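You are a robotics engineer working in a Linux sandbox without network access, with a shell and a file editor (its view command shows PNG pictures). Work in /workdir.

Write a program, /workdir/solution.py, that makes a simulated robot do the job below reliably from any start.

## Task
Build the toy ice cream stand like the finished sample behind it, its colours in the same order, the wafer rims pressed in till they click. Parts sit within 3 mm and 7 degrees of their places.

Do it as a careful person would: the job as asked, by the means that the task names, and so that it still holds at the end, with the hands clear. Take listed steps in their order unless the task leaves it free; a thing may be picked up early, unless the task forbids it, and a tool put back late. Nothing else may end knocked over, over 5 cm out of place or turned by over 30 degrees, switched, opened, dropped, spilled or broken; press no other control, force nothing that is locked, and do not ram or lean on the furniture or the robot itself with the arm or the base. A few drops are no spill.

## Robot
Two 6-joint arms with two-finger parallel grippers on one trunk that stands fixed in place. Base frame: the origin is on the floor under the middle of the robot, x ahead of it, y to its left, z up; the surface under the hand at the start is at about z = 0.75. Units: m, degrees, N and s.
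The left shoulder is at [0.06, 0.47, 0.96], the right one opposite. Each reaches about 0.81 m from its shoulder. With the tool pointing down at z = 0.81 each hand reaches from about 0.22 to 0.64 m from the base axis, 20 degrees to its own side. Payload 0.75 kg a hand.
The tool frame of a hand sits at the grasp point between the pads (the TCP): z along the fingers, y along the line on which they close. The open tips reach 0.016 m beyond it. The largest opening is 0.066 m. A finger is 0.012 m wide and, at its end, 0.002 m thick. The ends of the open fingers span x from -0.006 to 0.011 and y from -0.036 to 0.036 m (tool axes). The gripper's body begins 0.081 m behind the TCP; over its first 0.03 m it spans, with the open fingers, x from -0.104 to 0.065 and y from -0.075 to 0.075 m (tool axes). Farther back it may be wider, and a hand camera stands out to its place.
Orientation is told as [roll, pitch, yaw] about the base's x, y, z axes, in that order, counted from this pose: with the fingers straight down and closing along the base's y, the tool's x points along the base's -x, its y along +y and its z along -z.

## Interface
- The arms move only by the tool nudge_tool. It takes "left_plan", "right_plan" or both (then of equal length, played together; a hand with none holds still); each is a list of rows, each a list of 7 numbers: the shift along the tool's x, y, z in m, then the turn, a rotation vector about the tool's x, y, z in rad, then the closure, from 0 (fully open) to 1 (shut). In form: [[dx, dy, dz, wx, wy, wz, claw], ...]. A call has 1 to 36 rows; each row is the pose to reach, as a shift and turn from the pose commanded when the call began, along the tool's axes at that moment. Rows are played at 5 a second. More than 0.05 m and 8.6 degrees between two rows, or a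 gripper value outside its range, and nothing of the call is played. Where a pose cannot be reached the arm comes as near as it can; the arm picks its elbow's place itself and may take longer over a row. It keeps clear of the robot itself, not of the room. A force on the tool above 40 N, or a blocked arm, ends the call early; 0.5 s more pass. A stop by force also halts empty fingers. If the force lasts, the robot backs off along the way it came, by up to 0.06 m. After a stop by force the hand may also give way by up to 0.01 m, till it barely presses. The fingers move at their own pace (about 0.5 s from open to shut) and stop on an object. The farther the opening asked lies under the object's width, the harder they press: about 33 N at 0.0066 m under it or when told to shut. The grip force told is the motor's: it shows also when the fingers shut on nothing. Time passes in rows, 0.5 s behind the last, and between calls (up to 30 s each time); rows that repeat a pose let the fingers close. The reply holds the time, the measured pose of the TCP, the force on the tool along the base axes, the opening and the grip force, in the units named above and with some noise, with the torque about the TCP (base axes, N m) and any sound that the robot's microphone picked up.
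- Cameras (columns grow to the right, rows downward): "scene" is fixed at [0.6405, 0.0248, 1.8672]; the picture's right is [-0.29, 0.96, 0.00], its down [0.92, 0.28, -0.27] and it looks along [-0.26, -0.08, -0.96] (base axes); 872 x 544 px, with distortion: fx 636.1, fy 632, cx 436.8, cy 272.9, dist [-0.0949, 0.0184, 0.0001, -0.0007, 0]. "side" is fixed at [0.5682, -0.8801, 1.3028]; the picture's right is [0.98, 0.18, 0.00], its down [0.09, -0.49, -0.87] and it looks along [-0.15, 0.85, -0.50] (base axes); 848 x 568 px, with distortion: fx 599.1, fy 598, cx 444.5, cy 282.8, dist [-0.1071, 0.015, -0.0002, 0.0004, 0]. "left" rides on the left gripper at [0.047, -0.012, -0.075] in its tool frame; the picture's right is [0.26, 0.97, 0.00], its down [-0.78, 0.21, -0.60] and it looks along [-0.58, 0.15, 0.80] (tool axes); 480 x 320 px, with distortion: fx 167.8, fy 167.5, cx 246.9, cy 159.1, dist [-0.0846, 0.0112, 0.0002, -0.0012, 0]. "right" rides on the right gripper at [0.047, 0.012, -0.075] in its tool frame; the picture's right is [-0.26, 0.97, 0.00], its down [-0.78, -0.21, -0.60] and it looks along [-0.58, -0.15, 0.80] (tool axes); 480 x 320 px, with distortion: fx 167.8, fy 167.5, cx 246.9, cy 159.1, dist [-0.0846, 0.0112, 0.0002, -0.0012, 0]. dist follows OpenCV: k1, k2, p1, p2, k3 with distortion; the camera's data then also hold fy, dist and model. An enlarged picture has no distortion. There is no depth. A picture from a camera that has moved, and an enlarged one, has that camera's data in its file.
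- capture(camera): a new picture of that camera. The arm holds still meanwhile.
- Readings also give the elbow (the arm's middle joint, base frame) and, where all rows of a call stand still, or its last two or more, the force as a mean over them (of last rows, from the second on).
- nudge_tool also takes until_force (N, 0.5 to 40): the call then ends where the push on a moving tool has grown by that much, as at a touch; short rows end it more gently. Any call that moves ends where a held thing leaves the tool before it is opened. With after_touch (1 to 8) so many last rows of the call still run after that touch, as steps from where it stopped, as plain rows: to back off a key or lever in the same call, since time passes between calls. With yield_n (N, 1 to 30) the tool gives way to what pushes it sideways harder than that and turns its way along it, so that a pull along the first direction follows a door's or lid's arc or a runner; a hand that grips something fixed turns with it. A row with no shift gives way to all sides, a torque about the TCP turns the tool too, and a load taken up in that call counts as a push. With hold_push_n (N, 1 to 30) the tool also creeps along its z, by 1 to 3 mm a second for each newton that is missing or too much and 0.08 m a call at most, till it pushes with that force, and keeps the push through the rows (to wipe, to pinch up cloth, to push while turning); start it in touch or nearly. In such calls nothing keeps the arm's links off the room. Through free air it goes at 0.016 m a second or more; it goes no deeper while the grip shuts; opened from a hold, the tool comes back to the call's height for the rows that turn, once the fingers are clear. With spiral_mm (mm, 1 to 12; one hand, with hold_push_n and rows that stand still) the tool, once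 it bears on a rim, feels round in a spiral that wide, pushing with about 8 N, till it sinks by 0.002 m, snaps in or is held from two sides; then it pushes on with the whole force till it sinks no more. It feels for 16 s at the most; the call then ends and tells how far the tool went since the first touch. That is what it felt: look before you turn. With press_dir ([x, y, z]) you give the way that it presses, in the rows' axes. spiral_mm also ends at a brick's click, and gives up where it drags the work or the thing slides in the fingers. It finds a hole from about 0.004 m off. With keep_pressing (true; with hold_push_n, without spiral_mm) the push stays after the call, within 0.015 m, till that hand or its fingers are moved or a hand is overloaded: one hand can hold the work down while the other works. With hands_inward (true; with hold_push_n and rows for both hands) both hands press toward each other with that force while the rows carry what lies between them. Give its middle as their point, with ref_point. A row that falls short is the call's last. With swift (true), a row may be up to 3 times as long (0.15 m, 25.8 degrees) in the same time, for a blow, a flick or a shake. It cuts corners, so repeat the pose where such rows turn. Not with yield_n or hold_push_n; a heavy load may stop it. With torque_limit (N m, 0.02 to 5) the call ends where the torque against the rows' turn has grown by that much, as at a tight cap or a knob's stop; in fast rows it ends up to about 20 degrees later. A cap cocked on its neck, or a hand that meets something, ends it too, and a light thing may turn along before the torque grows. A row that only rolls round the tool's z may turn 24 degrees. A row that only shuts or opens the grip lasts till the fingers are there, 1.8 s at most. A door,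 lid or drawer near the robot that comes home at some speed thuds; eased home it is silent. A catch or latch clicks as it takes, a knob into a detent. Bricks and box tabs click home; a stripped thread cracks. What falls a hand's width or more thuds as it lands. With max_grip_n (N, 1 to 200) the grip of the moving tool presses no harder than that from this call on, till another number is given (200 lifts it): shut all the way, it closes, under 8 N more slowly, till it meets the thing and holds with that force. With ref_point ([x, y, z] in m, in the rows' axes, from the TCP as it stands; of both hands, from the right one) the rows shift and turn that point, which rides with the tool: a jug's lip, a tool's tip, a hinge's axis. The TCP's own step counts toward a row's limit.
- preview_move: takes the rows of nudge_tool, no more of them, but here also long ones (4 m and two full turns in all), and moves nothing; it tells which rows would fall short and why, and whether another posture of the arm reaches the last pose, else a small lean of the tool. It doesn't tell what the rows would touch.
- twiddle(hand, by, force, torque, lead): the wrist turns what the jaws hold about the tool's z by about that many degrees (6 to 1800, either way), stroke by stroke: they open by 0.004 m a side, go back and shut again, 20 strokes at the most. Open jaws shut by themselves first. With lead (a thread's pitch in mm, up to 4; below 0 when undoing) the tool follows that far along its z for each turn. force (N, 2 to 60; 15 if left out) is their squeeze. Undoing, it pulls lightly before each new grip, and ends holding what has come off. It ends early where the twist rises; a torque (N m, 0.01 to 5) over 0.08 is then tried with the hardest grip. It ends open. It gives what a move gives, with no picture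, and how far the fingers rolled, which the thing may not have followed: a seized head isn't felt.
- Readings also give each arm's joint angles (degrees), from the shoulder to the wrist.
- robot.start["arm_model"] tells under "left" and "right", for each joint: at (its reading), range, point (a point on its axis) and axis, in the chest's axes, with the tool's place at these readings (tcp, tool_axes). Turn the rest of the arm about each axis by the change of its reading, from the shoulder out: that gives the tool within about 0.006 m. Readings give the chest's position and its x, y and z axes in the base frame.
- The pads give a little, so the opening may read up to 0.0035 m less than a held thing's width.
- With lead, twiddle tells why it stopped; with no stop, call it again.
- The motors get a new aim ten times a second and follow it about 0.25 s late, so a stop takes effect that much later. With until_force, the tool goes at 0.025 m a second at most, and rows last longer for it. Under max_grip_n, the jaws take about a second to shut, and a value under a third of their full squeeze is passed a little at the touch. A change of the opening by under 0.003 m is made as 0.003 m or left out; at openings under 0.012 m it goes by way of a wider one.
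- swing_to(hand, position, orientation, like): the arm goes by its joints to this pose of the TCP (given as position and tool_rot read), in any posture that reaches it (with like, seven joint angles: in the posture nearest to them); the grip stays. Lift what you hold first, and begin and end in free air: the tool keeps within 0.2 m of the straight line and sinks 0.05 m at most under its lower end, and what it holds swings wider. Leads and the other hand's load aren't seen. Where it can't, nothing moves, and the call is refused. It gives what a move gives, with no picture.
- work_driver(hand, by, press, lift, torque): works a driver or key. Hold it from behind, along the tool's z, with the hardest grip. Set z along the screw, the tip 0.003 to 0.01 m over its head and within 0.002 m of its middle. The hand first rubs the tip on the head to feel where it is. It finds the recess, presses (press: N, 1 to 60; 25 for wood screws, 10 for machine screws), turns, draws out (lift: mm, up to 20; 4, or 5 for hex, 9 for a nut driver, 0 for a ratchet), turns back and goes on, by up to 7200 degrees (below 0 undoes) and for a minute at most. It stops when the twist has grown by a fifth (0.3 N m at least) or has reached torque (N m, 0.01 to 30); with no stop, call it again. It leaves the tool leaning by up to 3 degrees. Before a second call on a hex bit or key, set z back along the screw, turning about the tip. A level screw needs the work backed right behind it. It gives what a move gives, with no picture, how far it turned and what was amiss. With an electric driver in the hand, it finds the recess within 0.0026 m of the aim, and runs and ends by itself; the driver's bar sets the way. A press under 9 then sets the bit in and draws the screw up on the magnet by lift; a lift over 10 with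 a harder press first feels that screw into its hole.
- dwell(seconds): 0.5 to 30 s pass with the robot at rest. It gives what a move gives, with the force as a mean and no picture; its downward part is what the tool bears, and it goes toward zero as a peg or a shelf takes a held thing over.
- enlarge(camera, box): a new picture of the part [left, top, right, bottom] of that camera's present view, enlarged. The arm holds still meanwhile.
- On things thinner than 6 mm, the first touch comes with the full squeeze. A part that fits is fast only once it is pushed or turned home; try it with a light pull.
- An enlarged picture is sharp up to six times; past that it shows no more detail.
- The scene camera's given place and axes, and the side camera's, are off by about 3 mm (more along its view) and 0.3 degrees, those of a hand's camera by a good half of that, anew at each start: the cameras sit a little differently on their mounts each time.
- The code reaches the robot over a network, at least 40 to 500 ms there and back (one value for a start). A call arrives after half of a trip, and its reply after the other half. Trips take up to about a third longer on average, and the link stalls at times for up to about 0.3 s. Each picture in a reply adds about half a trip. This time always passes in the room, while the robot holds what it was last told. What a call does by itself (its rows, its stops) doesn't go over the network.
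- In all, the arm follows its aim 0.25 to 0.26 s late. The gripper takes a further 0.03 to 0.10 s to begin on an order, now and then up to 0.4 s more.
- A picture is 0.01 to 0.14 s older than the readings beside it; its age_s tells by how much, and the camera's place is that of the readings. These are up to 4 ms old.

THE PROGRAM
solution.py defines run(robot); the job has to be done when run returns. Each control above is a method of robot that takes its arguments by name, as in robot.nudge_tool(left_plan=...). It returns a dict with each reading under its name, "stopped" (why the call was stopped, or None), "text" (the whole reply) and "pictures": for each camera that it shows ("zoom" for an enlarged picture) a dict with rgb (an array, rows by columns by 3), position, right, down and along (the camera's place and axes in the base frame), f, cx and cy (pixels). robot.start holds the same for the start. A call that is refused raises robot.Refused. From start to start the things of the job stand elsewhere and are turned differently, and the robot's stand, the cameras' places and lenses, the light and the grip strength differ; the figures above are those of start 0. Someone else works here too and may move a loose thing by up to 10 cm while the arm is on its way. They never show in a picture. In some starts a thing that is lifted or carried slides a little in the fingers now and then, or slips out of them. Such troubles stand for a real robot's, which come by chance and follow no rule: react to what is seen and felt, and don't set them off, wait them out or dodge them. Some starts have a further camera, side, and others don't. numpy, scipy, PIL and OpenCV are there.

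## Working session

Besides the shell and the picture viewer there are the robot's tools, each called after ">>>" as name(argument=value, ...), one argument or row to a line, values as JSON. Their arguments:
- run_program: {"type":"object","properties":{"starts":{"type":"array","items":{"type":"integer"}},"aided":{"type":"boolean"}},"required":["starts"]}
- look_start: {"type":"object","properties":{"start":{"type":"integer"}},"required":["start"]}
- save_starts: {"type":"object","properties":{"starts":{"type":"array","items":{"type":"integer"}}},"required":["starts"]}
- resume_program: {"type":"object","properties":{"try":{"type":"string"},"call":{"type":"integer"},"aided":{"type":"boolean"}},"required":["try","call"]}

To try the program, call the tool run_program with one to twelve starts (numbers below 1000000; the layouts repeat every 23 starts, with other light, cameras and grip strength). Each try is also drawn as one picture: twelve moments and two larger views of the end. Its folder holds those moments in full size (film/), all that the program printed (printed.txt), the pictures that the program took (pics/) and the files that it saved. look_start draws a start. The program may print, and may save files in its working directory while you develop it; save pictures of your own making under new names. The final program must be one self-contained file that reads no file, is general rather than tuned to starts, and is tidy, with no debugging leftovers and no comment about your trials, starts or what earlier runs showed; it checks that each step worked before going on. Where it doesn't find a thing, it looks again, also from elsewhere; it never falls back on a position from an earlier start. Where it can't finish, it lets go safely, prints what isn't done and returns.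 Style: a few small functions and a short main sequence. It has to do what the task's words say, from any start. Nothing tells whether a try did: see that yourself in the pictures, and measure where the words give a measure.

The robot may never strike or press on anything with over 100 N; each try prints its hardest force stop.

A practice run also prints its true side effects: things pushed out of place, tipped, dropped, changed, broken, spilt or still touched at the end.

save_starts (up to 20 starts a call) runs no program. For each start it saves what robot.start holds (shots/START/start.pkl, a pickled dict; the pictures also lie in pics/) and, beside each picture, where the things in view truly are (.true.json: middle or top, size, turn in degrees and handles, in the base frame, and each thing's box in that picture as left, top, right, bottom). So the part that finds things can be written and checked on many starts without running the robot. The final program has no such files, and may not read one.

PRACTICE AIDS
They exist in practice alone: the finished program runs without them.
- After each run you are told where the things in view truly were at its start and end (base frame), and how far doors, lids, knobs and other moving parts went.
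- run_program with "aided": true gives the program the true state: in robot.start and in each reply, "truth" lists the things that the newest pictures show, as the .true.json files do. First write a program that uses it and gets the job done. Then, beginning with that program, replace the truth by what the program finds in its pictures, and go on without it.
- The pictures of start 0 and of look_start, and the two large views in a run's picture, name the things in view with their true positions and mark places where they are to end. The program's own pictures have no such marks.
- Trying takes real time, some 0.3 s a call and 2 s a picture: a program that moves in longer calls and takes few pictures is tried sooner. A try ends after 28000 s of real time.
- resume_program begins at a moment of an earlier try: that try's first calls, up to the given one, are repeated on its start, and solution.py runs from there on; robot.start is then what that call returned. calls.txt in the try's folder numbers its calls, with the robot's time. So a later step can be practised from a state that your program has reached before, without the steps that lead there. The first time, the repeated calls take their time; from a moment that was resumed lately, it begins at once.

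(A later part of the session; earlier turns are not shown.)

```bash
cd /workdir && wc -l src/p*.py && cat src/p1_geometry.py
```

```text
  278 src/p1_geometry.py
  253 src/p2_pictures.py
  218 src/p3_arm.py
  191 src/p4_finding.py
   60 src/p5_calibration.py
  196 src/p6_planning.py
  194 src/p7_world.py
  296 src/p8_job.py
 1686 total
"""Builds the toy ice cream stand like the sample behind it.

The overhead camera finds the parts.  The hand cameras tell where a hand truly is and how a part
sits in its fingers, by fitting the parts' known outlines to the picture.  Every grasp is planned
together with its placement, so that the arm can reach both and touches nothing else.
"""
import copy
import functools
import itertools

import cv2
import numpy as np
from scipy.optimize import least_squares, linear_sum_assignment
from scipy.spatial.distance import cdist
from scipy.spatial.transform import Rotation

MM, DEG, TINY = 1e-3, np.pi / 180, 1e-5
TABLE = 0.75
ORIGIN, UP = np.zeros(3), np.array([0.0, 0.0, 1.0])


class Failed(Exception):
    """A step did not work out."""


# ---------------------------------------------------------------- poses

def norm(v):
    return np.linalg.norm(v, axis=-1)


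def unit(v):
    return v / np.maximum(norm(v), 1e-12)[..., None]


def turn(vector):
    """Rotation matrices of rotation vectors."""
    vector = np.array(vector, float)
    return Rotation.from_rotvec(vector.reshape(-1, 3)).as_matrix().reshape(vector.shape + (3,))


def rx(angle):
    return turn(np.multiply.outer(angle, [1, 0, 0]))


def ry(angle):
    return turn(np.multiply.outer(angle, [0, 1, 0]))


def rz(angle):
    return turn(np.multiply.outer(angle, UP))


def pose(R=np.eye(3), p=(0, 0, 0)):
    T = np.zeros(np.broadcast_shapes(np.shape(R)[:-2], np.shape(p)[:-1]) + (4, 4))
    T[..., :3, :3], T[..., :3, 3], T[..., 3, 3] = R, p, 1
    return T


def shift(x=0.0, y=0.0, z=0.0):
    return pose(p=(x, y, z))


def above(T, height):
    return pose(p=np.multiply.outer(height, UP)) @ T


inv = np.linalg.inv


def apply(T, points):
    """Points moved by a pose, or by each of many poses."""
    return points @ np.swapaxes(T[..., :3, :3], -1, -2) + (T[..., None, :3, 3] if T.ndim > 2 else T[:3, 3])


def twist(x, pivot=ORIGIN):
    """The motion that turns by x[3:] about the pivot and shifts by x[:3]."""
    R = turn(x[..., 3:])
    return pose(R, pivot + x[..., :3] - R @ pivot)


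def untwist(T, pivot=ORIGIN):
    return np.r_[apply(T, pivot) - pivot, Rotation.from_matrix(T[:3, :3]).as_rotvec()]


def apart(A, B):
    """Distance and angle between two poses."""
    x = untwist(B @ inv(A), A[:3, 3])
    return norm(x[:3]), norm(x[3:])


def tilt_of(T):
    return np.arccos(np.clip(T[..., 2, 2], -1, 1))


def wrap(angle):
    return (angle + np.pi) % (2 * np.pi) - np.pi


# ---------------------------------------------------------------- shapes (sizes in mm)

def ring(n, radius, z, x=0):
    a = np.arange(n) * 2 * np.pi / n
    return np.c_[x + radius * np.cos(a), radius * np.sin(a), np.full(n, z)] * MM


def hexagon(flats, z, x=0):
    return ring(6, flats / np.sqrt(3), z, x)


def oblong(x0, x1, y0, y1, z):
    return np.array([(x1, y1, z), (x0, y1, z), (x0, y0, z), (x1, y0, z)]) * MM


def octagon(length, width, cut, z):
    a, b = length / 2, width / 2
    half = [(a, b - cut), (a - cut, b), (cut - a, b), (-a, b - cut)]
    return np.array([(s * x, s * y, z) for s in (1, -1) for x, y in half]) * MM


class Solid:
    """A convex body through a stack of outlines.  An edge is its two ends and two face normals."""

    def __init__(self, *outlines):
        V = np.array(outlines)
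        W = np.roll(V, -1, 1)
        side = unit(np.cross(W[1:] - V[:-1], V[1:] - W[:-1]))
        cap = np.broadcast_to(UP, V[:1].shape)
        faces = np.concatenate([-cap, side, cap])
        normals = np.vstack([-UP, side.reshape(-1, 3), UP])
        anchors = np.vstack([V[0, 0], V[:-1].reshape(-1, 3), V[-1, 0]])
        self.normals, self.offsets = normals, (normals * anchors).sum(1)
        self.corners = V.reshape(-1, 3)
        self.middle = self.corners.mean(0)
        self.radius = norm(self.corners - self.middle).max()
        self.edges = np.concatenate([np.stack([V, W, faces[:-1], faces[1:]], 2).reshape(-1, 4, 3),
                                     np.stack([V[:-1], V[1:], side, np.roll(side, 1, 1)], 2).reshape(-1, 4, 3)])

    def distance(self, points):
        return (points @ self.normals.T - self.offsets).max(-1)


def box(x0, x1, y0, y1, z0, z1):
    return Solid(oblong(x0, x1, y0, y1, z0), oblong(x0, x1, y0, y1, z1))


def lathe(n, *profile):
    return Solid(*[ring(n, radius, z) for radius, z in profile])


def hexagonal(*profile):
    return Solid(*[hexagon(flats, z) for flats, z in profile])


def hole_edges(outline):
    ends, up = np.roll(outline, -1, 0), np.broadcast_to(UP, outline.shape)
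    return np.stack([outline, ends, up, unit(np.cross(up, ends - outline))], 1)


class Shape:
    """Solids with holes in their top, and points along the edges that show in pictures."""

    def __init__(self, solids, holes=(), step=2.5, top_only=False):
        self.solids, self.holes = solids, holes
        self.corners = np.vstack([s.corners for s in solids])
        self.middle = (self.corners.min(0) + self.corners.max(0)) / 2
        self.radius = norm(self.corners - self.middle).max()
        E = np.concatenate([s.edges for s in solids] + [hole_edges(h) for h in holes])
        if top_only:
            E = E[E[:, :2, 2].min(1) > self.corners[:, 2].max() - 1e-5]
        counts = np.maximum(1, np.round(norm(E[:, 1] - E[:, 0]) / (step * MM))).astype(int)
        t = np.concatenate([(np.arange(n) + .5) / n for n in counts])[:, None]
        E = np.repeat(E, counts, 0)
        self.points, self.along = E[:, 0] * (1 - t) + E[:, 1] * t, unit(E[:, 1] - E[:, 0])
        self.faces = E[:, 2:]
        self.sharp = (E[:, 2] * E[:, 3]).sum(1) < .7
        self.skin = self.surface_points()

    def distance(self, points):
        return np.min([s.distance(points) for s in self.solids], 0)

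    def surface_points(self, cell=6 * MM):
        """Points about a cell apart all over the surface, for keeping clear of it."""
        low, high = self.corners.min(0), self.corners.max(0)
        grid = np.stack(np.meshgrid(*[np.linspace(a, b, int((b - a) / cell) + 2) for a, b in zip(low, high)]), -1)
        found = [self.corners]
        for solid in self.solids:
            P = grid.reshape(-1, 3)
            P = P[np.abs(solid.distance(P)) < cell * .7]
            for _ in range(3):
                gaps = P @ solid.normals.T - solid.offsets
                P = P - solid.normals[gaps.argmax(1)] * gaps.max(1)[:, None]
            found.append(P)
        P = np.vstack(found)
        return P[np.unique(np.round(P / (cell * .6)), axis=0, return_index=True)[1]]


SOCKET_X, CONE_X = 108, 68
SHAPES = {
    'base': Shape([Solid(octagon(260, 92, 12, 0), octagon(260, 92, 12, 16))],
                  [hexagon(25, 16, x) for x in (-SOCKET_X, SOCKET_X)], 4, top_only=True),
    'deck': Shape([Solid(octagon(244, 55.8, 8, 0), octagon(244, 55.8, 8, 10))],
                  [hexagon(36, 10, x) for x in (-CONE_X, 0, CONE_X)]
                  + [ring(16, 6.8, 10, x) for x in (-SOCKET_X, SOCKET_X)], 4),
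    'pillar': Shape([hexagonal((23.8, 0), (23.8, 63.2), (22.5, 63.9)), lathe(16, (6, 63.9), (6, 77), (4.05, 80))]),
    'cone': Shape([hexagonal((1.6, 0), (47.5, 69.5))], [hexagon(42, 69.5)]),
    'rim': Shape([hexagonal((34.8, 0), (41.6, 8.4)), hexagonal((50.9, 8.4), (50.9, 16), (49, 17))],
                 [ring(16, 8.5, 17)]),
    'scoop': Shape([lathe(24, *[(22.85 * np.cos(a), 28.9 + 22.85 * np.sin(a)) for a in np.arange(-24, 90, 12) * DEG]),
                    lathe(22, *[(np.tile([r + tooth, r - tooth], 11), z)
                                for r, tooth, z in ((21.1, 1, 14.05), (23.5, 1.15, 17), (23.3, .8, 23), (22, 0, 26))]),
                    lathe(16, (4.55, 0), (6.35, 2), (6.35, 14.05))], step=3),
    'rack': Shape([box(-108, 108, -28, 28, 56, 66), box(-108, 108, -42, 42, 0, 6),
                   box(-108, -98, -28, 28, 6, 56), box(98, 108, -28, 28, 6, 56)],
                  [hexagon(36, 66, x) for x in (-CONE_X, 0, CONE_X)], 5),
    'board': Shape([box(-108, 108, -32, 32, 0, 19)], [ring(16, 7, 19, x) for x in (-CONE_X, 0, CONE_X)], 5),
    'plinth': Shape([box(-145, 145, -55, 55, 0, 50)], step=6),
}


TIP = 16.5 * MM


@functools.cache
def hand_shape(gap):
    """The gripper in its tool frame, with the fingertips this many mm apart."""
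    sections = [(-70, -24, 29, 8.2, 26), (-48, -23, 29, 6.1, 25.5), (-20, -13.5, 19, 3.5, 17.5), (16.5, -.5, 10, 0, 2)]
    fingers = [Solid(*[oblong(x0, x1, *sorted((s * (gap / 2 + y0), s * (gap / 2 + y1))), z) for z, x0, x1, y0, y1 in sections])
               for s in (1, -1)]
    pads = [box(-6, 6, y, y + 3, -16, 16) for y in (gap / 2, -gap / 2 - 3)]
    return fingers + pads + [box(-24, 24, -79, 79, -96, -65), box(-38, 34, -64, 64, -100, -86), box(20, 69, -29, 29, -96, -61),
                             box(-113, -30, -28, 28, -140, -86), box(-39, 29, -39, 39, -225, -96)]


class Thing:
    def __init__(self, kind, T, colour=None):
        self.kind, self.T, self.shape = kind, T, SHAPES[kind]
        self.colour = colour or COLOUR_OF[kind]

    @property
    def middle(self):
        return apply(self.T, self.shape.middle)

    def at(self, T):
        return Thing(self.kind, T, self.colour)

    def sits_at(self, T, beside, higher):
        """Whether its middle is no farther beside where it would be at T, and no corner farther above."""
        rise = (apply(self.T, self.shape.corners) - apply(T, self.shape.corners))[:, 2]
        return norm((self.middle - apply(T, self.shape.middle))[:2]) < beside and -12 * MM < rise.min() and rise.max() < higher


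COLOUR_OF = {'base': 'white', 'deck': 'teal', 'pillar': 'red', 'cone': 'brown', 'rim': 'tan',
             'rack': 'wood', 'board': 'wood', 'plinth': 'wood'}
FLAVOURS = ('pink', 'green', 'purple')

# Where each part belongs, in the frame of the base.
PILLAR_Z, DECK_Z, CONE_Z, RIM_Z, SCOOP_Z = np.array([4, 68, 26, 87.1, 89.7]) * MM


def place_of(kind, slot):
    across = {'pillar': SOCKET_X, 'deck': 0}.get(kind, CONE_X) * slot * MM
    return shift(across, 0, {'pillar': PILLAR_Z, 'deck': DECK_Z, 'cone': CONE_Z, 'rim': RIM_Z, 'scoop': SCOOP_Z}[kind])


def seats(holder, kind):
    """The poses of parts of this kind in the holes of a holder."""
    height = {('rack', 'cone'): 14 * MM, ('board', 'scoop'): 5 * MM}.get((holder.kind, kind))
    return [holder.T @ shift(x * MM, 0, height) for x in (-CONE_X, 0, CONE_X) if height]


def sample_things(T, flavours=('any',) * 3):
    """The finished stand on its plinth."""
    base = T @ shift(z=50 * MM)
    things = [Thing('plinth', T), Thing('base', base)]
    things += [Thing(kind, base @ place_of(kind, slot)) for kind, slots in
               (('pillar', (-1, 1)), ('deck', (0,)), ('cone', (-1, 0, 1)), ('rim', (-1, 0, 1))) for slot in slots]
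    return things + [Thing('scoop', base @ place_of('scoop', slot), f) for slot, f in zip((-1, 0, 1), flavours)]
```

```bash
cd /workdir && cat src/p3_arm.py
```

```text
# ---------------------------------------------------------------- arms

UPPER, FORE, HAND, BEND = .3058, .3, .19975, 78.775 * DEG
HAND_TO_TOOL = np.array([[0, 0, 1.], [0, 1, 0], [-1, 0, 0]])
DOWN = np.diag([-1., 1, -1])
SIDES = {'left': 1, 'right': -1}
OPENING = 66 * MM
# The joints, here: waist, shoulder, elbow, forearm roll, wrist pitch, wrist roll.
LOW, HIGH = np.array([[-150, -85, 26, -150, 10, -170], [150, 66, 165, 150, 120, 170]]) * DEG
PLAY = np.array([.29, .47, .41, .1, .12, .15]) * DEG   # how far friction leaves each behind its aim
GIVE = np.array([0, .77, .71, 6.3, 3.3, 0]) * DEG      # how far each gives to the arm's weight
STIFFNESS = np.array([83, 245, 245, 52, 88, 50])       # N m / rad
SCATTER = .13 * DEG                                    # of where each comes to rest


def links(q):
    """Elbow, wrist and tool pose, from the shoulder."""
    q = np.moveaxis(q, -1, 0)
    waist = rz(q[0])
    elbow = (waist @ ry(q[1] - BEND))[..., 0] * UPPER
    forearm = waist @ ry(q[1] + q[2] - np.pi / 2)
    wrist = elbow + forearm[..., 0] * FORE
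    hand = forearm @ rx(q[3]) @ ry(q[4]) @ rx(q[5])
    return elbow, wrist, pose(hand @ HAND_TO_TOOL, wrist + hand[..., 0] * HAND)


def forward(q):
    return links(q)[2]


def backward(T):
    """The joint angles for tool poses; not a number where the arm is too short."""
    x, y, z = np.moveaxis(T[..., :3, 3] - HAND * T[..., :3, 2], -1, 0)
    c = (x * x + y * y + z * z - UPPER ** 2 - FORE ** 2) / (2 * UPPER * FORE)
    bend = np.arccos(np.where(np.abs(c) < 1, c, np.nan))
    rise = np.arctan2(z, np.hypot(x, y)) + np.arctan2(FORE * np.sin(bend), UPPER + FORE * c)
    waist = np.arctan2(y, x)
    M = np.swapaxes(rz(waist) @ ry(np.nan_to_num(bend - rise)), -1, -2) @ T[..., :3, :3] @ HAND_TO_TOOL.T
    return np.stack([waist, BEND - rise, np.pi / 2 - BEND + bend, np.arctan2(M[..., 1, 0], -M[..., 2, 0]),
                     np.arccos(np.clip(M[..., 0, 0], -1, 1)), np.arctan2(M[..., 0, 1], M[..., 0, 2])], -1)


def in_range(q):
    return ((q > LOW) & (q < HIGH)).all(-1)


def sag(q, force=ORIGIN, point=ORIGIN):
    """By how much the aim of each joint has to lead it to bear the arm's weight and exert the force at this point of the tool."""
    elbow, wrist, T = links(q[..., None, :] + np.vstack([np.eye(6) * TINY, np.zeros(6)]))
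    height = elbow[..., 2] / UPPER + .73 * (wrist - elbow)[..., 2] / FORE + .09 * T[..., 2, 2]
    work = (T[..., :3, :3] @ point + T[..., :3, 3]) @ force
    strain = GIVE * height[..., None] + work[..., None] / STIFFNESS
    return (np.diagonal(strain, 0, -2, -1) - strain[..., 6, :]) / TINY


def between(A, B, step, turn_step=5 * DEG, least=1):
    """Poses on the straight way from A to B, ending with B."""
    x = untwist(B @ inv(A), A[:3, 3])
    n = int(np.ceil(max(norm(x[:3]) / step, norm(x[3:]) / turn_step, least, 1)))
    return twist(np.outer(np.arange(1, n + 1) / n, x), A[:3, 3]) @ A


def joint_line(a, b):
    """Joint angles on the straight way from a to b, close enough for one row each."""
    fine = np.linspace(a, b, 200)
    T = forward(fine)
    shifts = norm(np.diff(T[:, :3, 3], axis=0)) / .03
    turns = norm(np.diff(T[:, :3, :3], axis=0).reshape(-1, 9)) / np.sqrt(2) / (6.5 * DEG)
    rows = np.r_[0, np.cumsum(np.maximum(np.maximum(shifts, turns), np.abs(b - a).max() / 200 / (8 * DEG)) + 1e-9)]
    marks = np.linspace(0, rows[-1], int(rows[-1]) + 2)[1:]
    return a + np.outer(np.interp(marks, rows, np.linspace(0, 1, 200)), b - a)


class Arm:
    """One arm.  errors holds what its readings are off by: the joints' zeros, its stand, its camera's mount.
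    load is the part in its fingers, with its pose in the tool's frame; taken is that pose when the part last
    shifted, and hold the grip on it."""

    SPREAD = np.r_[[2 * DEG] * 6, [.006, .006, .003], [.4 * DEG] * 3, [.0013, .0013, .0035], [.25 * DEG] * 3]

    def __init__(self, robot, name):
        self.robot, self.name, self.side = robot, name, SIDES[name]
        self.shoulder = np.array([.06, .47 * self.side, .96])
        self.errors, self.claw = np.zeros(18), 0.0
        self.table = self.load = self.taken = self.hold = None
        self.read(robot.start)
        self.aim, self.goal, self.doubt = self.q + sag(self.q), self.q, np.full(6, SCATTER ** 2)
        self.slack, self.strain = np.zeros(6), np.zeros(6)
        self.mount = inv(self.T) @ View(robot.start['pictures'][name]).T

    def read(self, reply):
        self.reply, self.gap = reply, reply[self.name + '_finger_gap']
        self.q = np.radians(reply[self.name + '_joint angles'])[[0, 1, 3, 4, 5, 6]] * self.mirror(-self.side)
        R = Rotation.from_euler('xyz', reply[self.name + '_tool_rot'], degrees=True).as_matrix() @ DOWN
        self.read_pose(pose(R, reply[self.name + '_position']))

    def read_pose(self, T):
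        """The pose is read more finely than the joints are."""
        q = backward(shift(*-self.shoulder) @ T)
        if np.abs(q - self.q).max() < 2 * DEG:
            self.q = q

    @staticmethod
    def mirror(side):
        return np.array([side, 1, 1, side, 1, side])

    def stand(self, errors):
        return shift(*self.shoulder) @ twist(errors[6:12])

    def tool_at(self, q, errors=None):
        errors = self.errors if errors is None else errors
        return self.stand(errors) @ forward(q + errors[:6])

    def camera_at(self, q, errors):
        return self.tool_at(q, errors) @ self.mount @ twist(errors[12:])

    def look(self, things):
        """A picture from the hand's camera."""
        view = View(self.robot.capture(camera=self.name)['pictures'][self.name], self)
        self.read_pose(view.T @ inv(self.mount))
        view.q, view.T = self.q, self.camera_at(self.q, self.errors)
        view.blind = cv2.dilate(view.paint(hand_shape(round(self.gap / MM))[:2], self.T), np.ones((7, 7)))
        return view.lit(things)

    @staticmethod
    def zoom(whole, point, radius):
        """The part of a hand's picture around the point, as a camera that faces it would show it."""
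        part, along = copy.copy(whole), unit(point - whole.eye)
        right = unit(np.cross(whole.T[:3, 1], along))
        part.T, part.dist, part.memory = pose(np.c_[right, np.cross(along, right), along], whole.eye), np.zeros(5), {}
        part.focal, half = whole.focal * 1.5, int(min(radius * whole.scale(point) * 1.5, 250))
        part.size, part.centre = np.full(2, 2 * half + 1), np.full(2, half)
        rays = np.dstack([*(np.mgrid[-half:half + 1, -half:half + 1][::-1] / part.focal[:, None, None]), np.ones(part.size)])
        pixels = whole.project(apply(part.T, rays)).astype(np.float32)
        part.rgb, part.blind = cv2.remap(whole.rgb, pixels, None, cv2.INTER_LINEAR), (~whole.shows(pixels)).astype(np.uint8)
        return part

    @property
    def T(self):
        return self.tool_at(self.q)

    @property
    def carried(self):
        return self.load.at(self.T @ self.load.T)

    @property
    def holding(self):
        return self.load is not None and self.gap > 5 * MM

    def joints(self, T):
        return backward(inv(self.stand(self.errors)) @ T) - self.errors[:6]

    def play(self, aims):
        """Sends the joints' aims as rows."""
        if not np.isfinite(aims).all():
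            raise Failed('out of reach')
        rows = [[*untwist(T).tolist(), self.claw] for T in inv(forward(self.aim)) @ forward(aims)]
        self.read(self.robot.nudge_tool(**{self.name + '_plan': rows}))
        self.aim = aims[-1]
        if self.reply['stopped']:
            self.aim, self.goal, self.doubt = self.q, self.q, np.full(6, DEG ** 2)
            raise Failed(f'the {self.name} arm was stopped: {self.reply["stopped"]}')

    def follow(self, path):
        """Goes through these joint angles in free air, leading each joint by what weight and friction take.
        Where it arrives tells by how much the aims are off."""
        for first in range(0, len(path), 36):
            part, before = path[first:first + 36], self.q
            self.slack *= len(path) > 1
            self.play(part + sag(part) + self.friction(self.q, part))
            self.goal, self.strain = part[-1], np.zeros(6)
            self.doubt += np.square(.01 * (self.q - before)) + np.square(.2 * SCATTER)
            rest = self.q + sag(self.q)
            slid = (np.abs(self.slack) == 1) & (np.abs(self.q - before) > SCATTER)
            gain = slid * self.doubt / (self.doubt + SCATTER ** 2)
            aim = self.aim + gain * (rest + PLAY * self.slack - self.aim)
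            self.aim, self.doubt = np.clip(aim, rest - PLAY - 2 * SCATTER, rest + PLAY + 2 * SCATTER), self.doubt * (1 - gain)

    def friction(self, start, path):
        leads = []
        for step in np.diff([start, *path], axis=0):
            self.slack = np.clip(self.slack + step / SCATTER, -1, 1)
            leads.append(PLAY * self.slack)
        return leads

    def move(self, T, step=.02):
        self.follow(self.joints(between(self.T, T, step)))

    def slide(self, T, force=ORIGIN, point=ORIGIN, step=1.5 * MM):
        """Moves in touch with something: on from the last goal, whether or not the tool has reached that,
        and more and more with this force at this point of the tool."""
        strain = sag(self.joints(T), force, point) - sag(self.joints(T))
        path = self.joints(between(self.tool_at(self.goal), T, step, 1.5 * DEG, np.abs(strain - self.strain).max() / (.4 * DEG))[-36:])
        self.play(path + sag(path) + self.friction(self.goal, path) + np.linspace(self.strain, strain, len(path) + 1)[1:])
        self.goal, self.strain = path[-1], strain

    def settle(self, T, within, tries=3):
        """Corrects the pose till the tool is this near to T."""
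        for _ in range(tries):
            distance, angle = apart(T, self.T)
            if distance > within or angle > 1 * DEG:
                self.move(T)

    def line_up(self, T, point):
        """Brings this point of the tool over where it would be at T, ready for a move straight down."""
        self.move(T, .006)
        for _ in range(4):
            off = apply(self.T, point) - apply(T, point)
            if norm(off[:2]) > 1 * MM or off[2] < -2.5 * MM or apart(T, self.T)[1] > .7 * DEG:
                self.move(above(T, max(off[2], 0)))
        self.slack *= 0

    def grip(self, gap, **options):
        self.claw = float(np.clip(1 - gap / OPENING, 0, 1))
        rows = [[0, 0, 0, 0, 0, 0, self.claw]] * 2
        self.read(self.robot.nudge_tool(**{self.name + '_plan': rows}, **options))
```

```bash
cd /workdir && cat src/p6_planning.py
```

```text
# ---------------------------------------------------------------- planning

# How each part can be held: its width there and the opening to come with, the heading of the grip, the height
# of the contact, how far the fingertips reach past it (mm and degrees), and a cost.
GRIPS = {
    'pillar': [(23.8, 33, 0, 48, (9,), 0), (27.4, 36, 30, 48, (9,), 4)],
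    'deck': [(55.8, 65, 0, 5, (3.5, 2, .5, -1, -2.5), 0)],
    'cone': [(47.5, 57, 0, 69, (10,), 0), (54.8, 64, 30, 69, (10,), 2.5),
             (36, 50, 0, 47, (7,), 9), (41, 57, 30, 47, (7,), 7), (30, 45, 30, 32, (6,), 10)],
    'rim': [(50.9, 60, 0, 12.7, (8, 5, 2), 0)],
    'scoop': [(47, 56, 0, 26, (7,), 0)],
}
LIKE_SIDES = {'pillar': 6, 'deck': 2, 'cone': 6, 'rim': 6, 'scoop': 24}
LIFT = {'pillar': .035, 'deck': .035, 'cone': .066, 'rim': .03, 'scoop': .035}
PAD_X, BACK_OFF, FAR = 2.5 * MM, .055, .03
PLATFORM_X, PLATFORM_Z = .178, .833
MOVE_COST = 8


def sides_of(kind):
    """The turns about its own axis that leave a part as it is."""
    return pose(rz(np.arange(LIKE_SIDES[kind]) * 2 * np.pi / LIKE_SIDES[kind]))


class Grip:
    """A way to hold a part.  G is the tool's pose in the part's frame."""

    def __init__(self, width, opening, heading, height, bite, lean, cost):
        self.width, self.opening, self.cost = width * MM, opening, cost
        self.G = pose(rz(heading * DEG) @ ry(lean * DEG) @ DOWN, (0, 0, height * MM)) @ shift(-PAD_X, 0, bite * MM - TIP)


@functools.cache
def grips_of(kind):
    grips = [Grip(*where, bite, lean, cost + .25 * (bites[0] - bite))
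             for *where, bites, cost in GRIPS[kind] for bite in bites for lean in range(-170, 181, 10)]
    return [g for g in grips if min(s.distance(apply(inv(g.G), SHAPES[kind].skin)).min() for s in hand_shape(g.opening)) > 2 * MM]


class Place:
    """A pose for a part, on the table or on a support that may still be moved."""

    def __init__(self, support, T):
        self.support, self.offset = support, inv(support.T) @ T if support else T

    @property
    def T(self):
        return self.support.T @ self.offset if self.support else self.offset


class Room:
    """What a hand has to keep clear of."""

    def __init__(self, things, clutter=np.zeros((0, 3)), wall=np.inf):
        self.things, self.wall = things, wall
        edge = np.linspace((PLATFORM_X, -.62, PLATFORM_Z), (PLATFORM_X, .62, PLATFORM_Z), 200)
        self.points = np.vstack([apply(t.T, t.shape.skin) for t in things] + [clutter, edge])

    def off_furniture(self, points):
        x, z = points[..., 0], points[..., 2]
        return np.minimum(np.minimum(z - TABLE, self.wall - x), np.maximum(x - PLATFORM_X, z - PLATFORM_Z)).min(-1)

    def clearance(self, solids, poses):
        """How near the solids come to any of the things at each of these poses, up to FAR."""
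        if len(poses) > 12:
            return np.concatenate([self.clearance(solids, poses[i:i + 12]) for i in range(0, len(poses), 12)])
        corners = apply(poses, np.vstack([s.corners for s in solids]))
        low, high = corners.min((0, 1)) - FAR, corners.max((0, 1)) + FAR
        points = apply(inv(poses), self.points[((self.points > low) & (self.points < high)).all(1)])
        least = np.full(len(poses), FAR)
        for solid in solids:
            i, j = np.nonzero(np.square(points - solid.middle).sum(2) < (solid.radius + FAR) ** 2)
            np.minimum.at(least, i, solid.distance(points[i, j]))
        for thing in self.things:
            i, j = np.nonzero(np.square(corners - thing.middle).sum(2) < (thing.shape.radius + FAR) ** 2)
            if len(i):
                np.minimum.at(least, i, thing.shape.distance(apply(inv(thing.T), corners[i, j])))
        return least

    def off_forearm(self, arm, q):
        elbow, wrist, _ = links(q)
        along = arm.shoulder + np.linspace(elbow, wrist, 7).reshape(-1, 3)
        return cdist(along, self.points[self.points[:, 2] > along[:, 2].min() - .08]).min(initial=1) - .045


def way_in(T, lift):
    """Tool poses on the two ways to and from T: along the fingers and from straight above."""
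    T = T[..., None, :, :]
    return np.concatenate([T @ pose(p=np.outer([0, .2, .5, 1], -UP * BACK_OFF)), above(T, np.array([.25, .55, 1]) * lift)], -3)


def effort(arm, T, kind, opening, room):
    """How awkward each of the tool poses T is for the arm; infinite where it is out of the question."""
    cost = np.full(len(T), np.inf)
    lean = np.arccos(np.clip(-T[:, 2, 2], -1, 1))
    i = np.flatnonzero(lean < 72 * DEG)
    q = arm.joints(way_in(T[i], LIFT[kind])[:, [0, 3, 6]])
    floor = room.off_furniture(apply(T[i], np.vstack([s.corners for s in hand_shape(opening)])))
    fine = in_range(q).all(1) & (np.ptp(q, axis=1).max(1) < 50 * DEG) & (floor > 1.2 * MM)
    stretch = np.maximum(0, 50 * DEG - q[:, :, 2].min(1)) / (14 * DEG)
    flat_wrist = np.maximum(0, 30 * DEG - q[:, :, 4].min(1)) / (14 * DEG)
    cost[i] = np.where(fine, (lean[i] / (40 * DEG)) ** 2 + (lean[i] / (55 * DEG)) ** 6 + stretch ** 2 + flat_wrist ** 2, np.inf)
    return cost


def crowding(arm, T, kind, opening, room):
    """The cost of coming near other things on the way to and from the tool pose T."""
    free = min(room.clearance(hand_shape(opening), way_in(T, LIFT[kind])).min(), room.off_forearm(arm, arm.joints(T)))
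    return 16 * MM / (max(free, 0) + 1 * MM) + 3 * max(0, 1 - free / MM) if free > -3 * MM else np.inf


def cheapest(arm, tools, kind, opening, room):
    """The least cost of these tool poses, and which of them has it."""
    cost, best = effort(arm, tools, kind, opening, room), (np.inf, None)
    for i in np.argsort(cost):
        if cost[i] < best[0]:
            best = min(best, (cost[i] + crowding(arm, tools[i], kind, opening, room), i), key=lambda pair: pair[0])
    return best


def easiest_pick(arms, thing, room):
    return min(cheapest(arm, thing.T @ sides_of(thing.kind) @ grip.G, thing.kind, grip.opening, room)[0]
               for arm in arms for grip in grips_of(thing.kind))


def route(arms, thing, goals, stations, room, doubt, direct=True):
    """The cheapest way to get a part to one of the goals, by way of stations if need be or if it may not go direct.

    Returns its cost and its first move: the part, the arm, its grip, its pose at the part, and the place to take it to."""
    kind, grips = thing.kind, grips_of(thing.kind)
    places = [thing, *goals, *stations]
    tools = np.array([place.T for place in places])[:, None, None] @ sides_of(kind) @ np.array([g.G for g in grips])[:, None]
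    cost = np.full((len(places), len(arms), *tools.shape[1:3]), np.inf)
    for (a, arm), opening in itertools.product(enumerate(arms), {g.opening for g in grips}):
        same = np.array([g.opening == opening for g in grips])
        cost[:, a, same] = effort(arm, tools[:, same].reshape(-1, 4, 4), kind, opening, room).reshape(len(places), same.sum(), -1)
    cost[0] += doubt * np.random.default_rng(doubt).random(cost.shape[1:]) * 2
    per_move, least, checked = np.tile([MOVE_COST + g.cost for g in grips], len(arms)), cost.min(3), set()
    while True:
        C = least.reshape(len(places), -1)
        to_go, plans = np.r_[np.inf, np.zeros(len(goals)), np.full(len(stations), np.inf)], []
        for first in (False, False, True):
            onward = C + to_go[:, None]
            if first and not direct:
                onward[:1 + len(goals)] = np.inf
            whole = C + onward.min(0) + per_move
            plans.append((whole.argmin(1), onward.argmin(0)))
            to_go[1:] = np.minimum(to_go, whole.min(1))[1:]
        if whole[0].min() == np.inf:
            return np.inf, None
        at, stops = 0, []
        for best_grip, best_place in reversed(plans):
            if not 0 < at <= len(goals):
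                a, g = divmod(best_grip[at], len(grips))
                before, at = at, best_place[best_grip[at]]
                stops += [(place, a, g, cost[place, a, g].argmin()) for place in (before, at)]
        unchecked = set(stops) - checked
        if not unchecked:
            (_, a, g, side), (to, *_) = stops[:2]
            return whole[0].min(), (thing, arms[a], grips[g], tools[0, g, side], places[to])
        for place, a, g, side in unchecked:
            cost[place, a, g, side] += crowding(arms[a], tools[place, g, side], kind, grips[g].opening, room)
            least[place, a, g] = cost[place, a, g].min()
        checked |= unchecked


def best_release(arm, places, room):
    """The best of the places for the part as it sits in the fingers, turned to its best side, or None."""
    places = [Place(place.support, place.T @ side) for place in places for side in sides_of(arm.load.kind)]
    _, best = cheapest(arm, np.array([place.T for place in places]) @ inv(arm.load.T), arm.load.kind, arm.hold.opening, room)
    return None if best is None else places[best]


def clear_way(arm, goal, room):
    """The legs of a way by the joints to goal, raised as far as it takes to keep clear of things."""
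    def margin(path):
        T = arm.tool_at(path)
        movers = [(hand_shape(round(arm.gap / MM)), T)] + ([(arm.load.shape.solids, T @ arm.load.T)] if arm.load else [])
        return np.min([np.minimum(room.clearance(solids, poses), room.off_furniture(apply(poses, np.vstack([s.corners for s in solids]))))
                       for solids, poses in movers], 0)

    ends, best = margin(np.array([arm.q, goal])), (-np.inf, None)
    for first, last in sorted(itertools.product((0, 5, 11, 20, 32), repeat=2), key=sum):
        stops = [arm.q, arm.q - np.eye(6)[1] * first * DEG, goal - np.eye(6)[1] * last * DEG, goal]
        legs = [joint_line(a, b) for a, b in zip(stops, stops[1:]) if np.abs(a - b).max() > TINY]
        path = np.vstack([np.linspace(a, b, 3)[1:] for a, b in itertools.pairwise(np.vstack([arm.q, *legs]))] or [goal])
        tips = arm.tool_at(path)[:, :3, 3]
        wanted = np.min([np.full(len(path), .025), *(end - 2 * MM + .3 * norm(tips - arm.tool_at(q)[:3, 3])
                                                     for end, q in zip(ends, (arm.q, goal)))], 0)
        short = min((margin(path) - wanted).min(), room.off_forearm(arm, path), 0)
        best = max(best, (short, legs), key=lambda way: way[0])
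        if short == 0:
            break
    return best[1]
```

```bash
cd /workdir && cat src/p7_world.py
```

```text
# ---------------------------------------------------------------- the state of the work

STAGES = (('pillar', (-1, 1)), ('deck', (0,)), ('cone', (-1, 0, 1)), ('rim', (-1, 0, 1)), ('scoop', (-1, 0, 1)))
INVENTORY = ([('base', 'white'), ('deck', 'teal'), ('rack', 'wood'), ('board', 'wood')] + [('scoop', f) for f in FLAVOURS]
             + [('pillar', 'red')] * 2 + [('cone', 'brown')] * 3 + [('rim', 'tan')] * 3)


def bearers(kind, slot):
    """The parts that this one rests on."""
    return {'pillar': [], 'deck': [('pillar', -1), ('pillar', 1)], 'cone': [('deck', 0)], 'rim': [('cone', slot)], 'scoop': [('rim', slot)]}[kind]


class World:
    """What is known: the sample, the base with the parts built on it, the loose things, and other clutter."""

    def __init__(self, robot):
        self.camera, self.arms = Camera(robot), [Arm(robot, name) for name in SIDES]
        self.sample, self.base, self.built, self.loose = [], None, {}, []
        self.flavours, self.clutter, self.view = {}, np.zeros((0, 3)), None
        self.clicked, self.presses = set(), {-1: 0, 0: 0, 1: 0}

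    @property
    def stand(self):
        return [self.base, *self.built.values()] if self.base else []

    def things(self, *without):
        return [t for t in self.sample + self.stand + self.loose if t not in without]

    def room(self, *without, extra=()):
        return Room(self.things(*without) + list(extra), self.clutter, self.sample[0].T[0, 3] + .08)

    def bodies(self):
        return [body for body in (self.sample, self.stand, *([t] for t in self.loose)) if body]

    def place(self, kind, slot):
        return Place(self.base, self.base.T @ place_of(kind, slot))

    def slots_for(self, thing):
        return [slot for slot in dict(STAGES)[thing.kind] if (thing.kind, slot) not in self.built
                and (thing.kind != 'scoop' or thing.colour == self.flavours[slot])]

    def open_places(self):
        """Stage by stage: the kind of part, and the slots that lack one and are ready for it."""
        ready = {kind: [slot for slot in slots if (kind, slot) not in self.built and all(key in self.built for key in bearers(kind, slot))]
                 for kind, slots in STAGES}
        return [(kind, slots) for kind, slots in ready.items() if slots]

    def to_press(self):
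        return [slot for kind, slot in self.built if kind == 'rim' and slot not in self.clicked and self.presses[slot] < 3]

    def take_on(self, thing):
        """Counts a loose part as part of the stand if it sits in a place that is meant for it."""
        for slot in self.slots_for(thing):
            T = self.place(thing.kind, slot).T
            if thing.sits_at(T, 4 * MM, 5 * MM if thing.kind == 'rim' else 4 * MM):
                self.loose.remove(thing)
                self.built[thing.kind, slot] = thing.at(T if thing.kind != 'scoop' else thing.T)
        return thing not in self.loose

    def missing(self):
        left = list(INVENTORY)
        for thing in self.stand + self.loose + [arm.load for arm in self.arms if arm.load]:
            left.remove((thing.kind, thing.colour))
        return left

    def travel(self, arm, goal):
        for leg in clear_way(arm, goal, self.room()):
            arm.follow(leg)

    @staticmethod
    def parked(arm):
        return np.abs(arm.q - PARK * arm.mirror(arm.side)).max() < 5 * DEG

    def park(self, arm):
        if not self.parked(arm):
            self.travel(arm, PARK * arm.mirror(arm.side))

    def look_around(self):
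        """Pictures of the table from both hands' cameras."""
        views = []
        for arm in self.arms:
            arm.grip(OPENING)
            for q in LOOKOUTS * arm.mirror(arm.side):
                arm.follow(joint_line(arm.q, q))
                views.append(arm.look(self.things()))
            arm.follow(joint_line(arm.q, PARK * arm.mirror(arm.side)))
        return views

    def find_missing(self, view, more_views=()):
        for kind, colour in self.missing():
            kinds = [k for k, c in dict.fromkeys(self.missing()) if c == colour]
            thing = search(view, kinds, colour, self.things(), more_views)
            if thing and thing.kind == 'base':
                self.base = thing.at(thing.T @ pose(rz(np.pi * (thing.T[:3, 0] @ self.sample[0].T[:3, 0] < 0))))
            elif thing:
                self.loose.append(thing)

    def begin(self):
        """Finds everything, calibrates the cameras and arms on it, and reads the sample's colours."""
        for arm in self.arms:
            arm.follow(joint_line(arm.q, PARK * arm.mirror(arm.side)))
        view = self.camera.look([])
        self.sample, _ = find_body(view, sample_things(pose(rz(-90 * DEG), (.72, 0, TABLE))), [], 20)
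        self.find_missing(view)
        zooms = [self.camera.zoom(view, np.array([x, y, TABLE]), .2) for x in (.33, .62) for y in (-.3, .3)]
        views = self.look_around()
        for arm in self.arms:
            first_errors(arm, [v for v in views if v.camera is arm], self.things())
        adjust([self.camera, *self.arms], views + zooms, self.bodies())
        self.read_flavours(views + zooms)
        self.loose = [t for t in self.loose if t.kind != 'cone']
        self.view = self.camera.look(self.things())
        self.find_all(views)

    def read_flavours(self, views):
        scoops, votes = [t for t in self.sample if t.kind == 'scoop'], np.zeros((3, 3))
        for view, (i, scoop) in itertools.product(views, enumerate(scoops)):
            pixel = view.project(scoop.middle)
            if view.shows(pixel) and not hidden(scoop.middle[None], view.eye, self.things(scoop))[0]:
                votes[i] += [view.lookup(view.share(flavour), pixel) for flavour in FLAVOURS]
        order = max(itertools.permutations(range(3)), key=lambda order: votes[range(3), order].sum())
        for slot, scoop, i in zip((-1, 0, 1), scoops, order):
            self.flavours[slot] = scoop.colour = FLAVOURS[i]

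    def still_there(self, body):
        """Whether the overhead view shows these things where they are believed to be, as far as it shows them."""
        if not self.view.shows(self.view.project(body[0].middle), 15):
            return True
        moved, share = fitted(body, [self.view], spread(2, .1, .01, 2), self.things(*body), (2, 1.5))
        distance, angle = apart(body[0].T, moved[0].T)
        return share > .4 and distance < 3 * MM

    def survey(self, look_around=False):
        """Checks with the overhead camera that all is where it was, and finds what is not."""
        for arm in self.arms:
            self.park(arm)
        more_views = self.look_around() if look_around else []
        self.view = self.camera.look(self.things())
        self.loose = [t for t in self.loose if self.still_there([t])]
        if not self.still_there(self.stand):
            found, _ = find_body(self.view, self.stand, self.things(*self.stand), 45)
            for thing, new in zip(self.stand, found):
                thing.T = new.T
        self.find_all(more_views)

    def find_in_place(self):
        """Looks for missing parts where they belong."""
        for kind, slots in self.open_places():
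            for slot in slots:
                guess = Thing(kind, self.place(kind, slot).T, self.flavours[slot] if kind == 'scoop' else None)
                if (kind, guess.colour) in self.missing():
                    view = self.camera.zoom(self.view, guess.middle, guess.shape.radius + .03)
                    found, share = fitted([guess], [view], spread(3, 1, 2, 3), self.things())
                    self.loose += found * bool(share > .55)

    def find_all(self, more_views):
        self.find_in_place()
        self.find_missing(self.view, more_views)
        for view in more_views:
            self.find_missing(view)
        self.find_clutter()

    def find_clutter(self):
        """Points on whatever else lies on the table."""
        grid = np.stack(np.meshgrid(np.arange(.2, .8, .008), np.arange(-.75, .75, .008), [TABLE + .025]), -1).reshape(-1, 3)
        foreign = self.view.share('toy', 'yellow') > .7
        for thing in self.things():
            foreign &= cv2.dilate(self.view.paint(thing.shape.solids, thing.T), np.ones((9, 9))) == 0
        pixels = self.view.project(grid)
        found = grid[self.view.shows(pixels) & (self.view.lookup(cv2.erode(foreign.astype(np.uint8), np.ones((3, 3))), pixels) > 0)]
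        self.clutter = np.vstack([found + UP * z for z in (-.015, 0, .02)])

    def finished(self, before=None):
        """The parts of the stand in the places that they will have, or those of them that come before this kind."""
        stages = itertools.takewhile(lambda stage: stage[0] != before, STAGES)
        return [Thing(kind, self.place(kind, slot).T, 'any') for kind, slots in stages for slot in slots]

    def free_spots(self, thing, turns=None):
        """Places on the table where the part can be put down, turned in one of these ways."""
        if turns is None:
            turns = {'cone': rz(np.arange(0, 360, 60) * DEG) @ rx(71.7 * DEG),
                     'deck': rz(np.array([60, 90, 120]) * DEG)}.get(thing.kind, rz([0, 30 * DEG]))
        spots = np.stack(np.meshgrid(np.arange(.29, .63, .04), self.sample[0].T[1, 3] + np.arange(-.4, .41, .05)), -1).reshape(-1, 2)
        poses = np.array([resting(thing.kind, R, spot) for spot in spots for R in turns])
        free = self.room(thing, extra=self.finished()).clearance(thing.shape.solids, poses)
        poses = poses[free >= np.clip(np.sort(free)[-30], .005, .024)]
        return [Place(None, T) for T in np.random.default_rng(0).permutation(poses)[:60]]

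    def stations(self, thing):
        """Free places where a part can be put down on its way: in its holder or on the table."""
        places = [Place(holder, T) for holder in self.loose for T in seats(holder, thing.kind)]
        return [p for p in places if all(norm(t.middle - thing.at(p.T).middle) > .05 for t in self.things(p.support))] + self.free_spots(thing)
```

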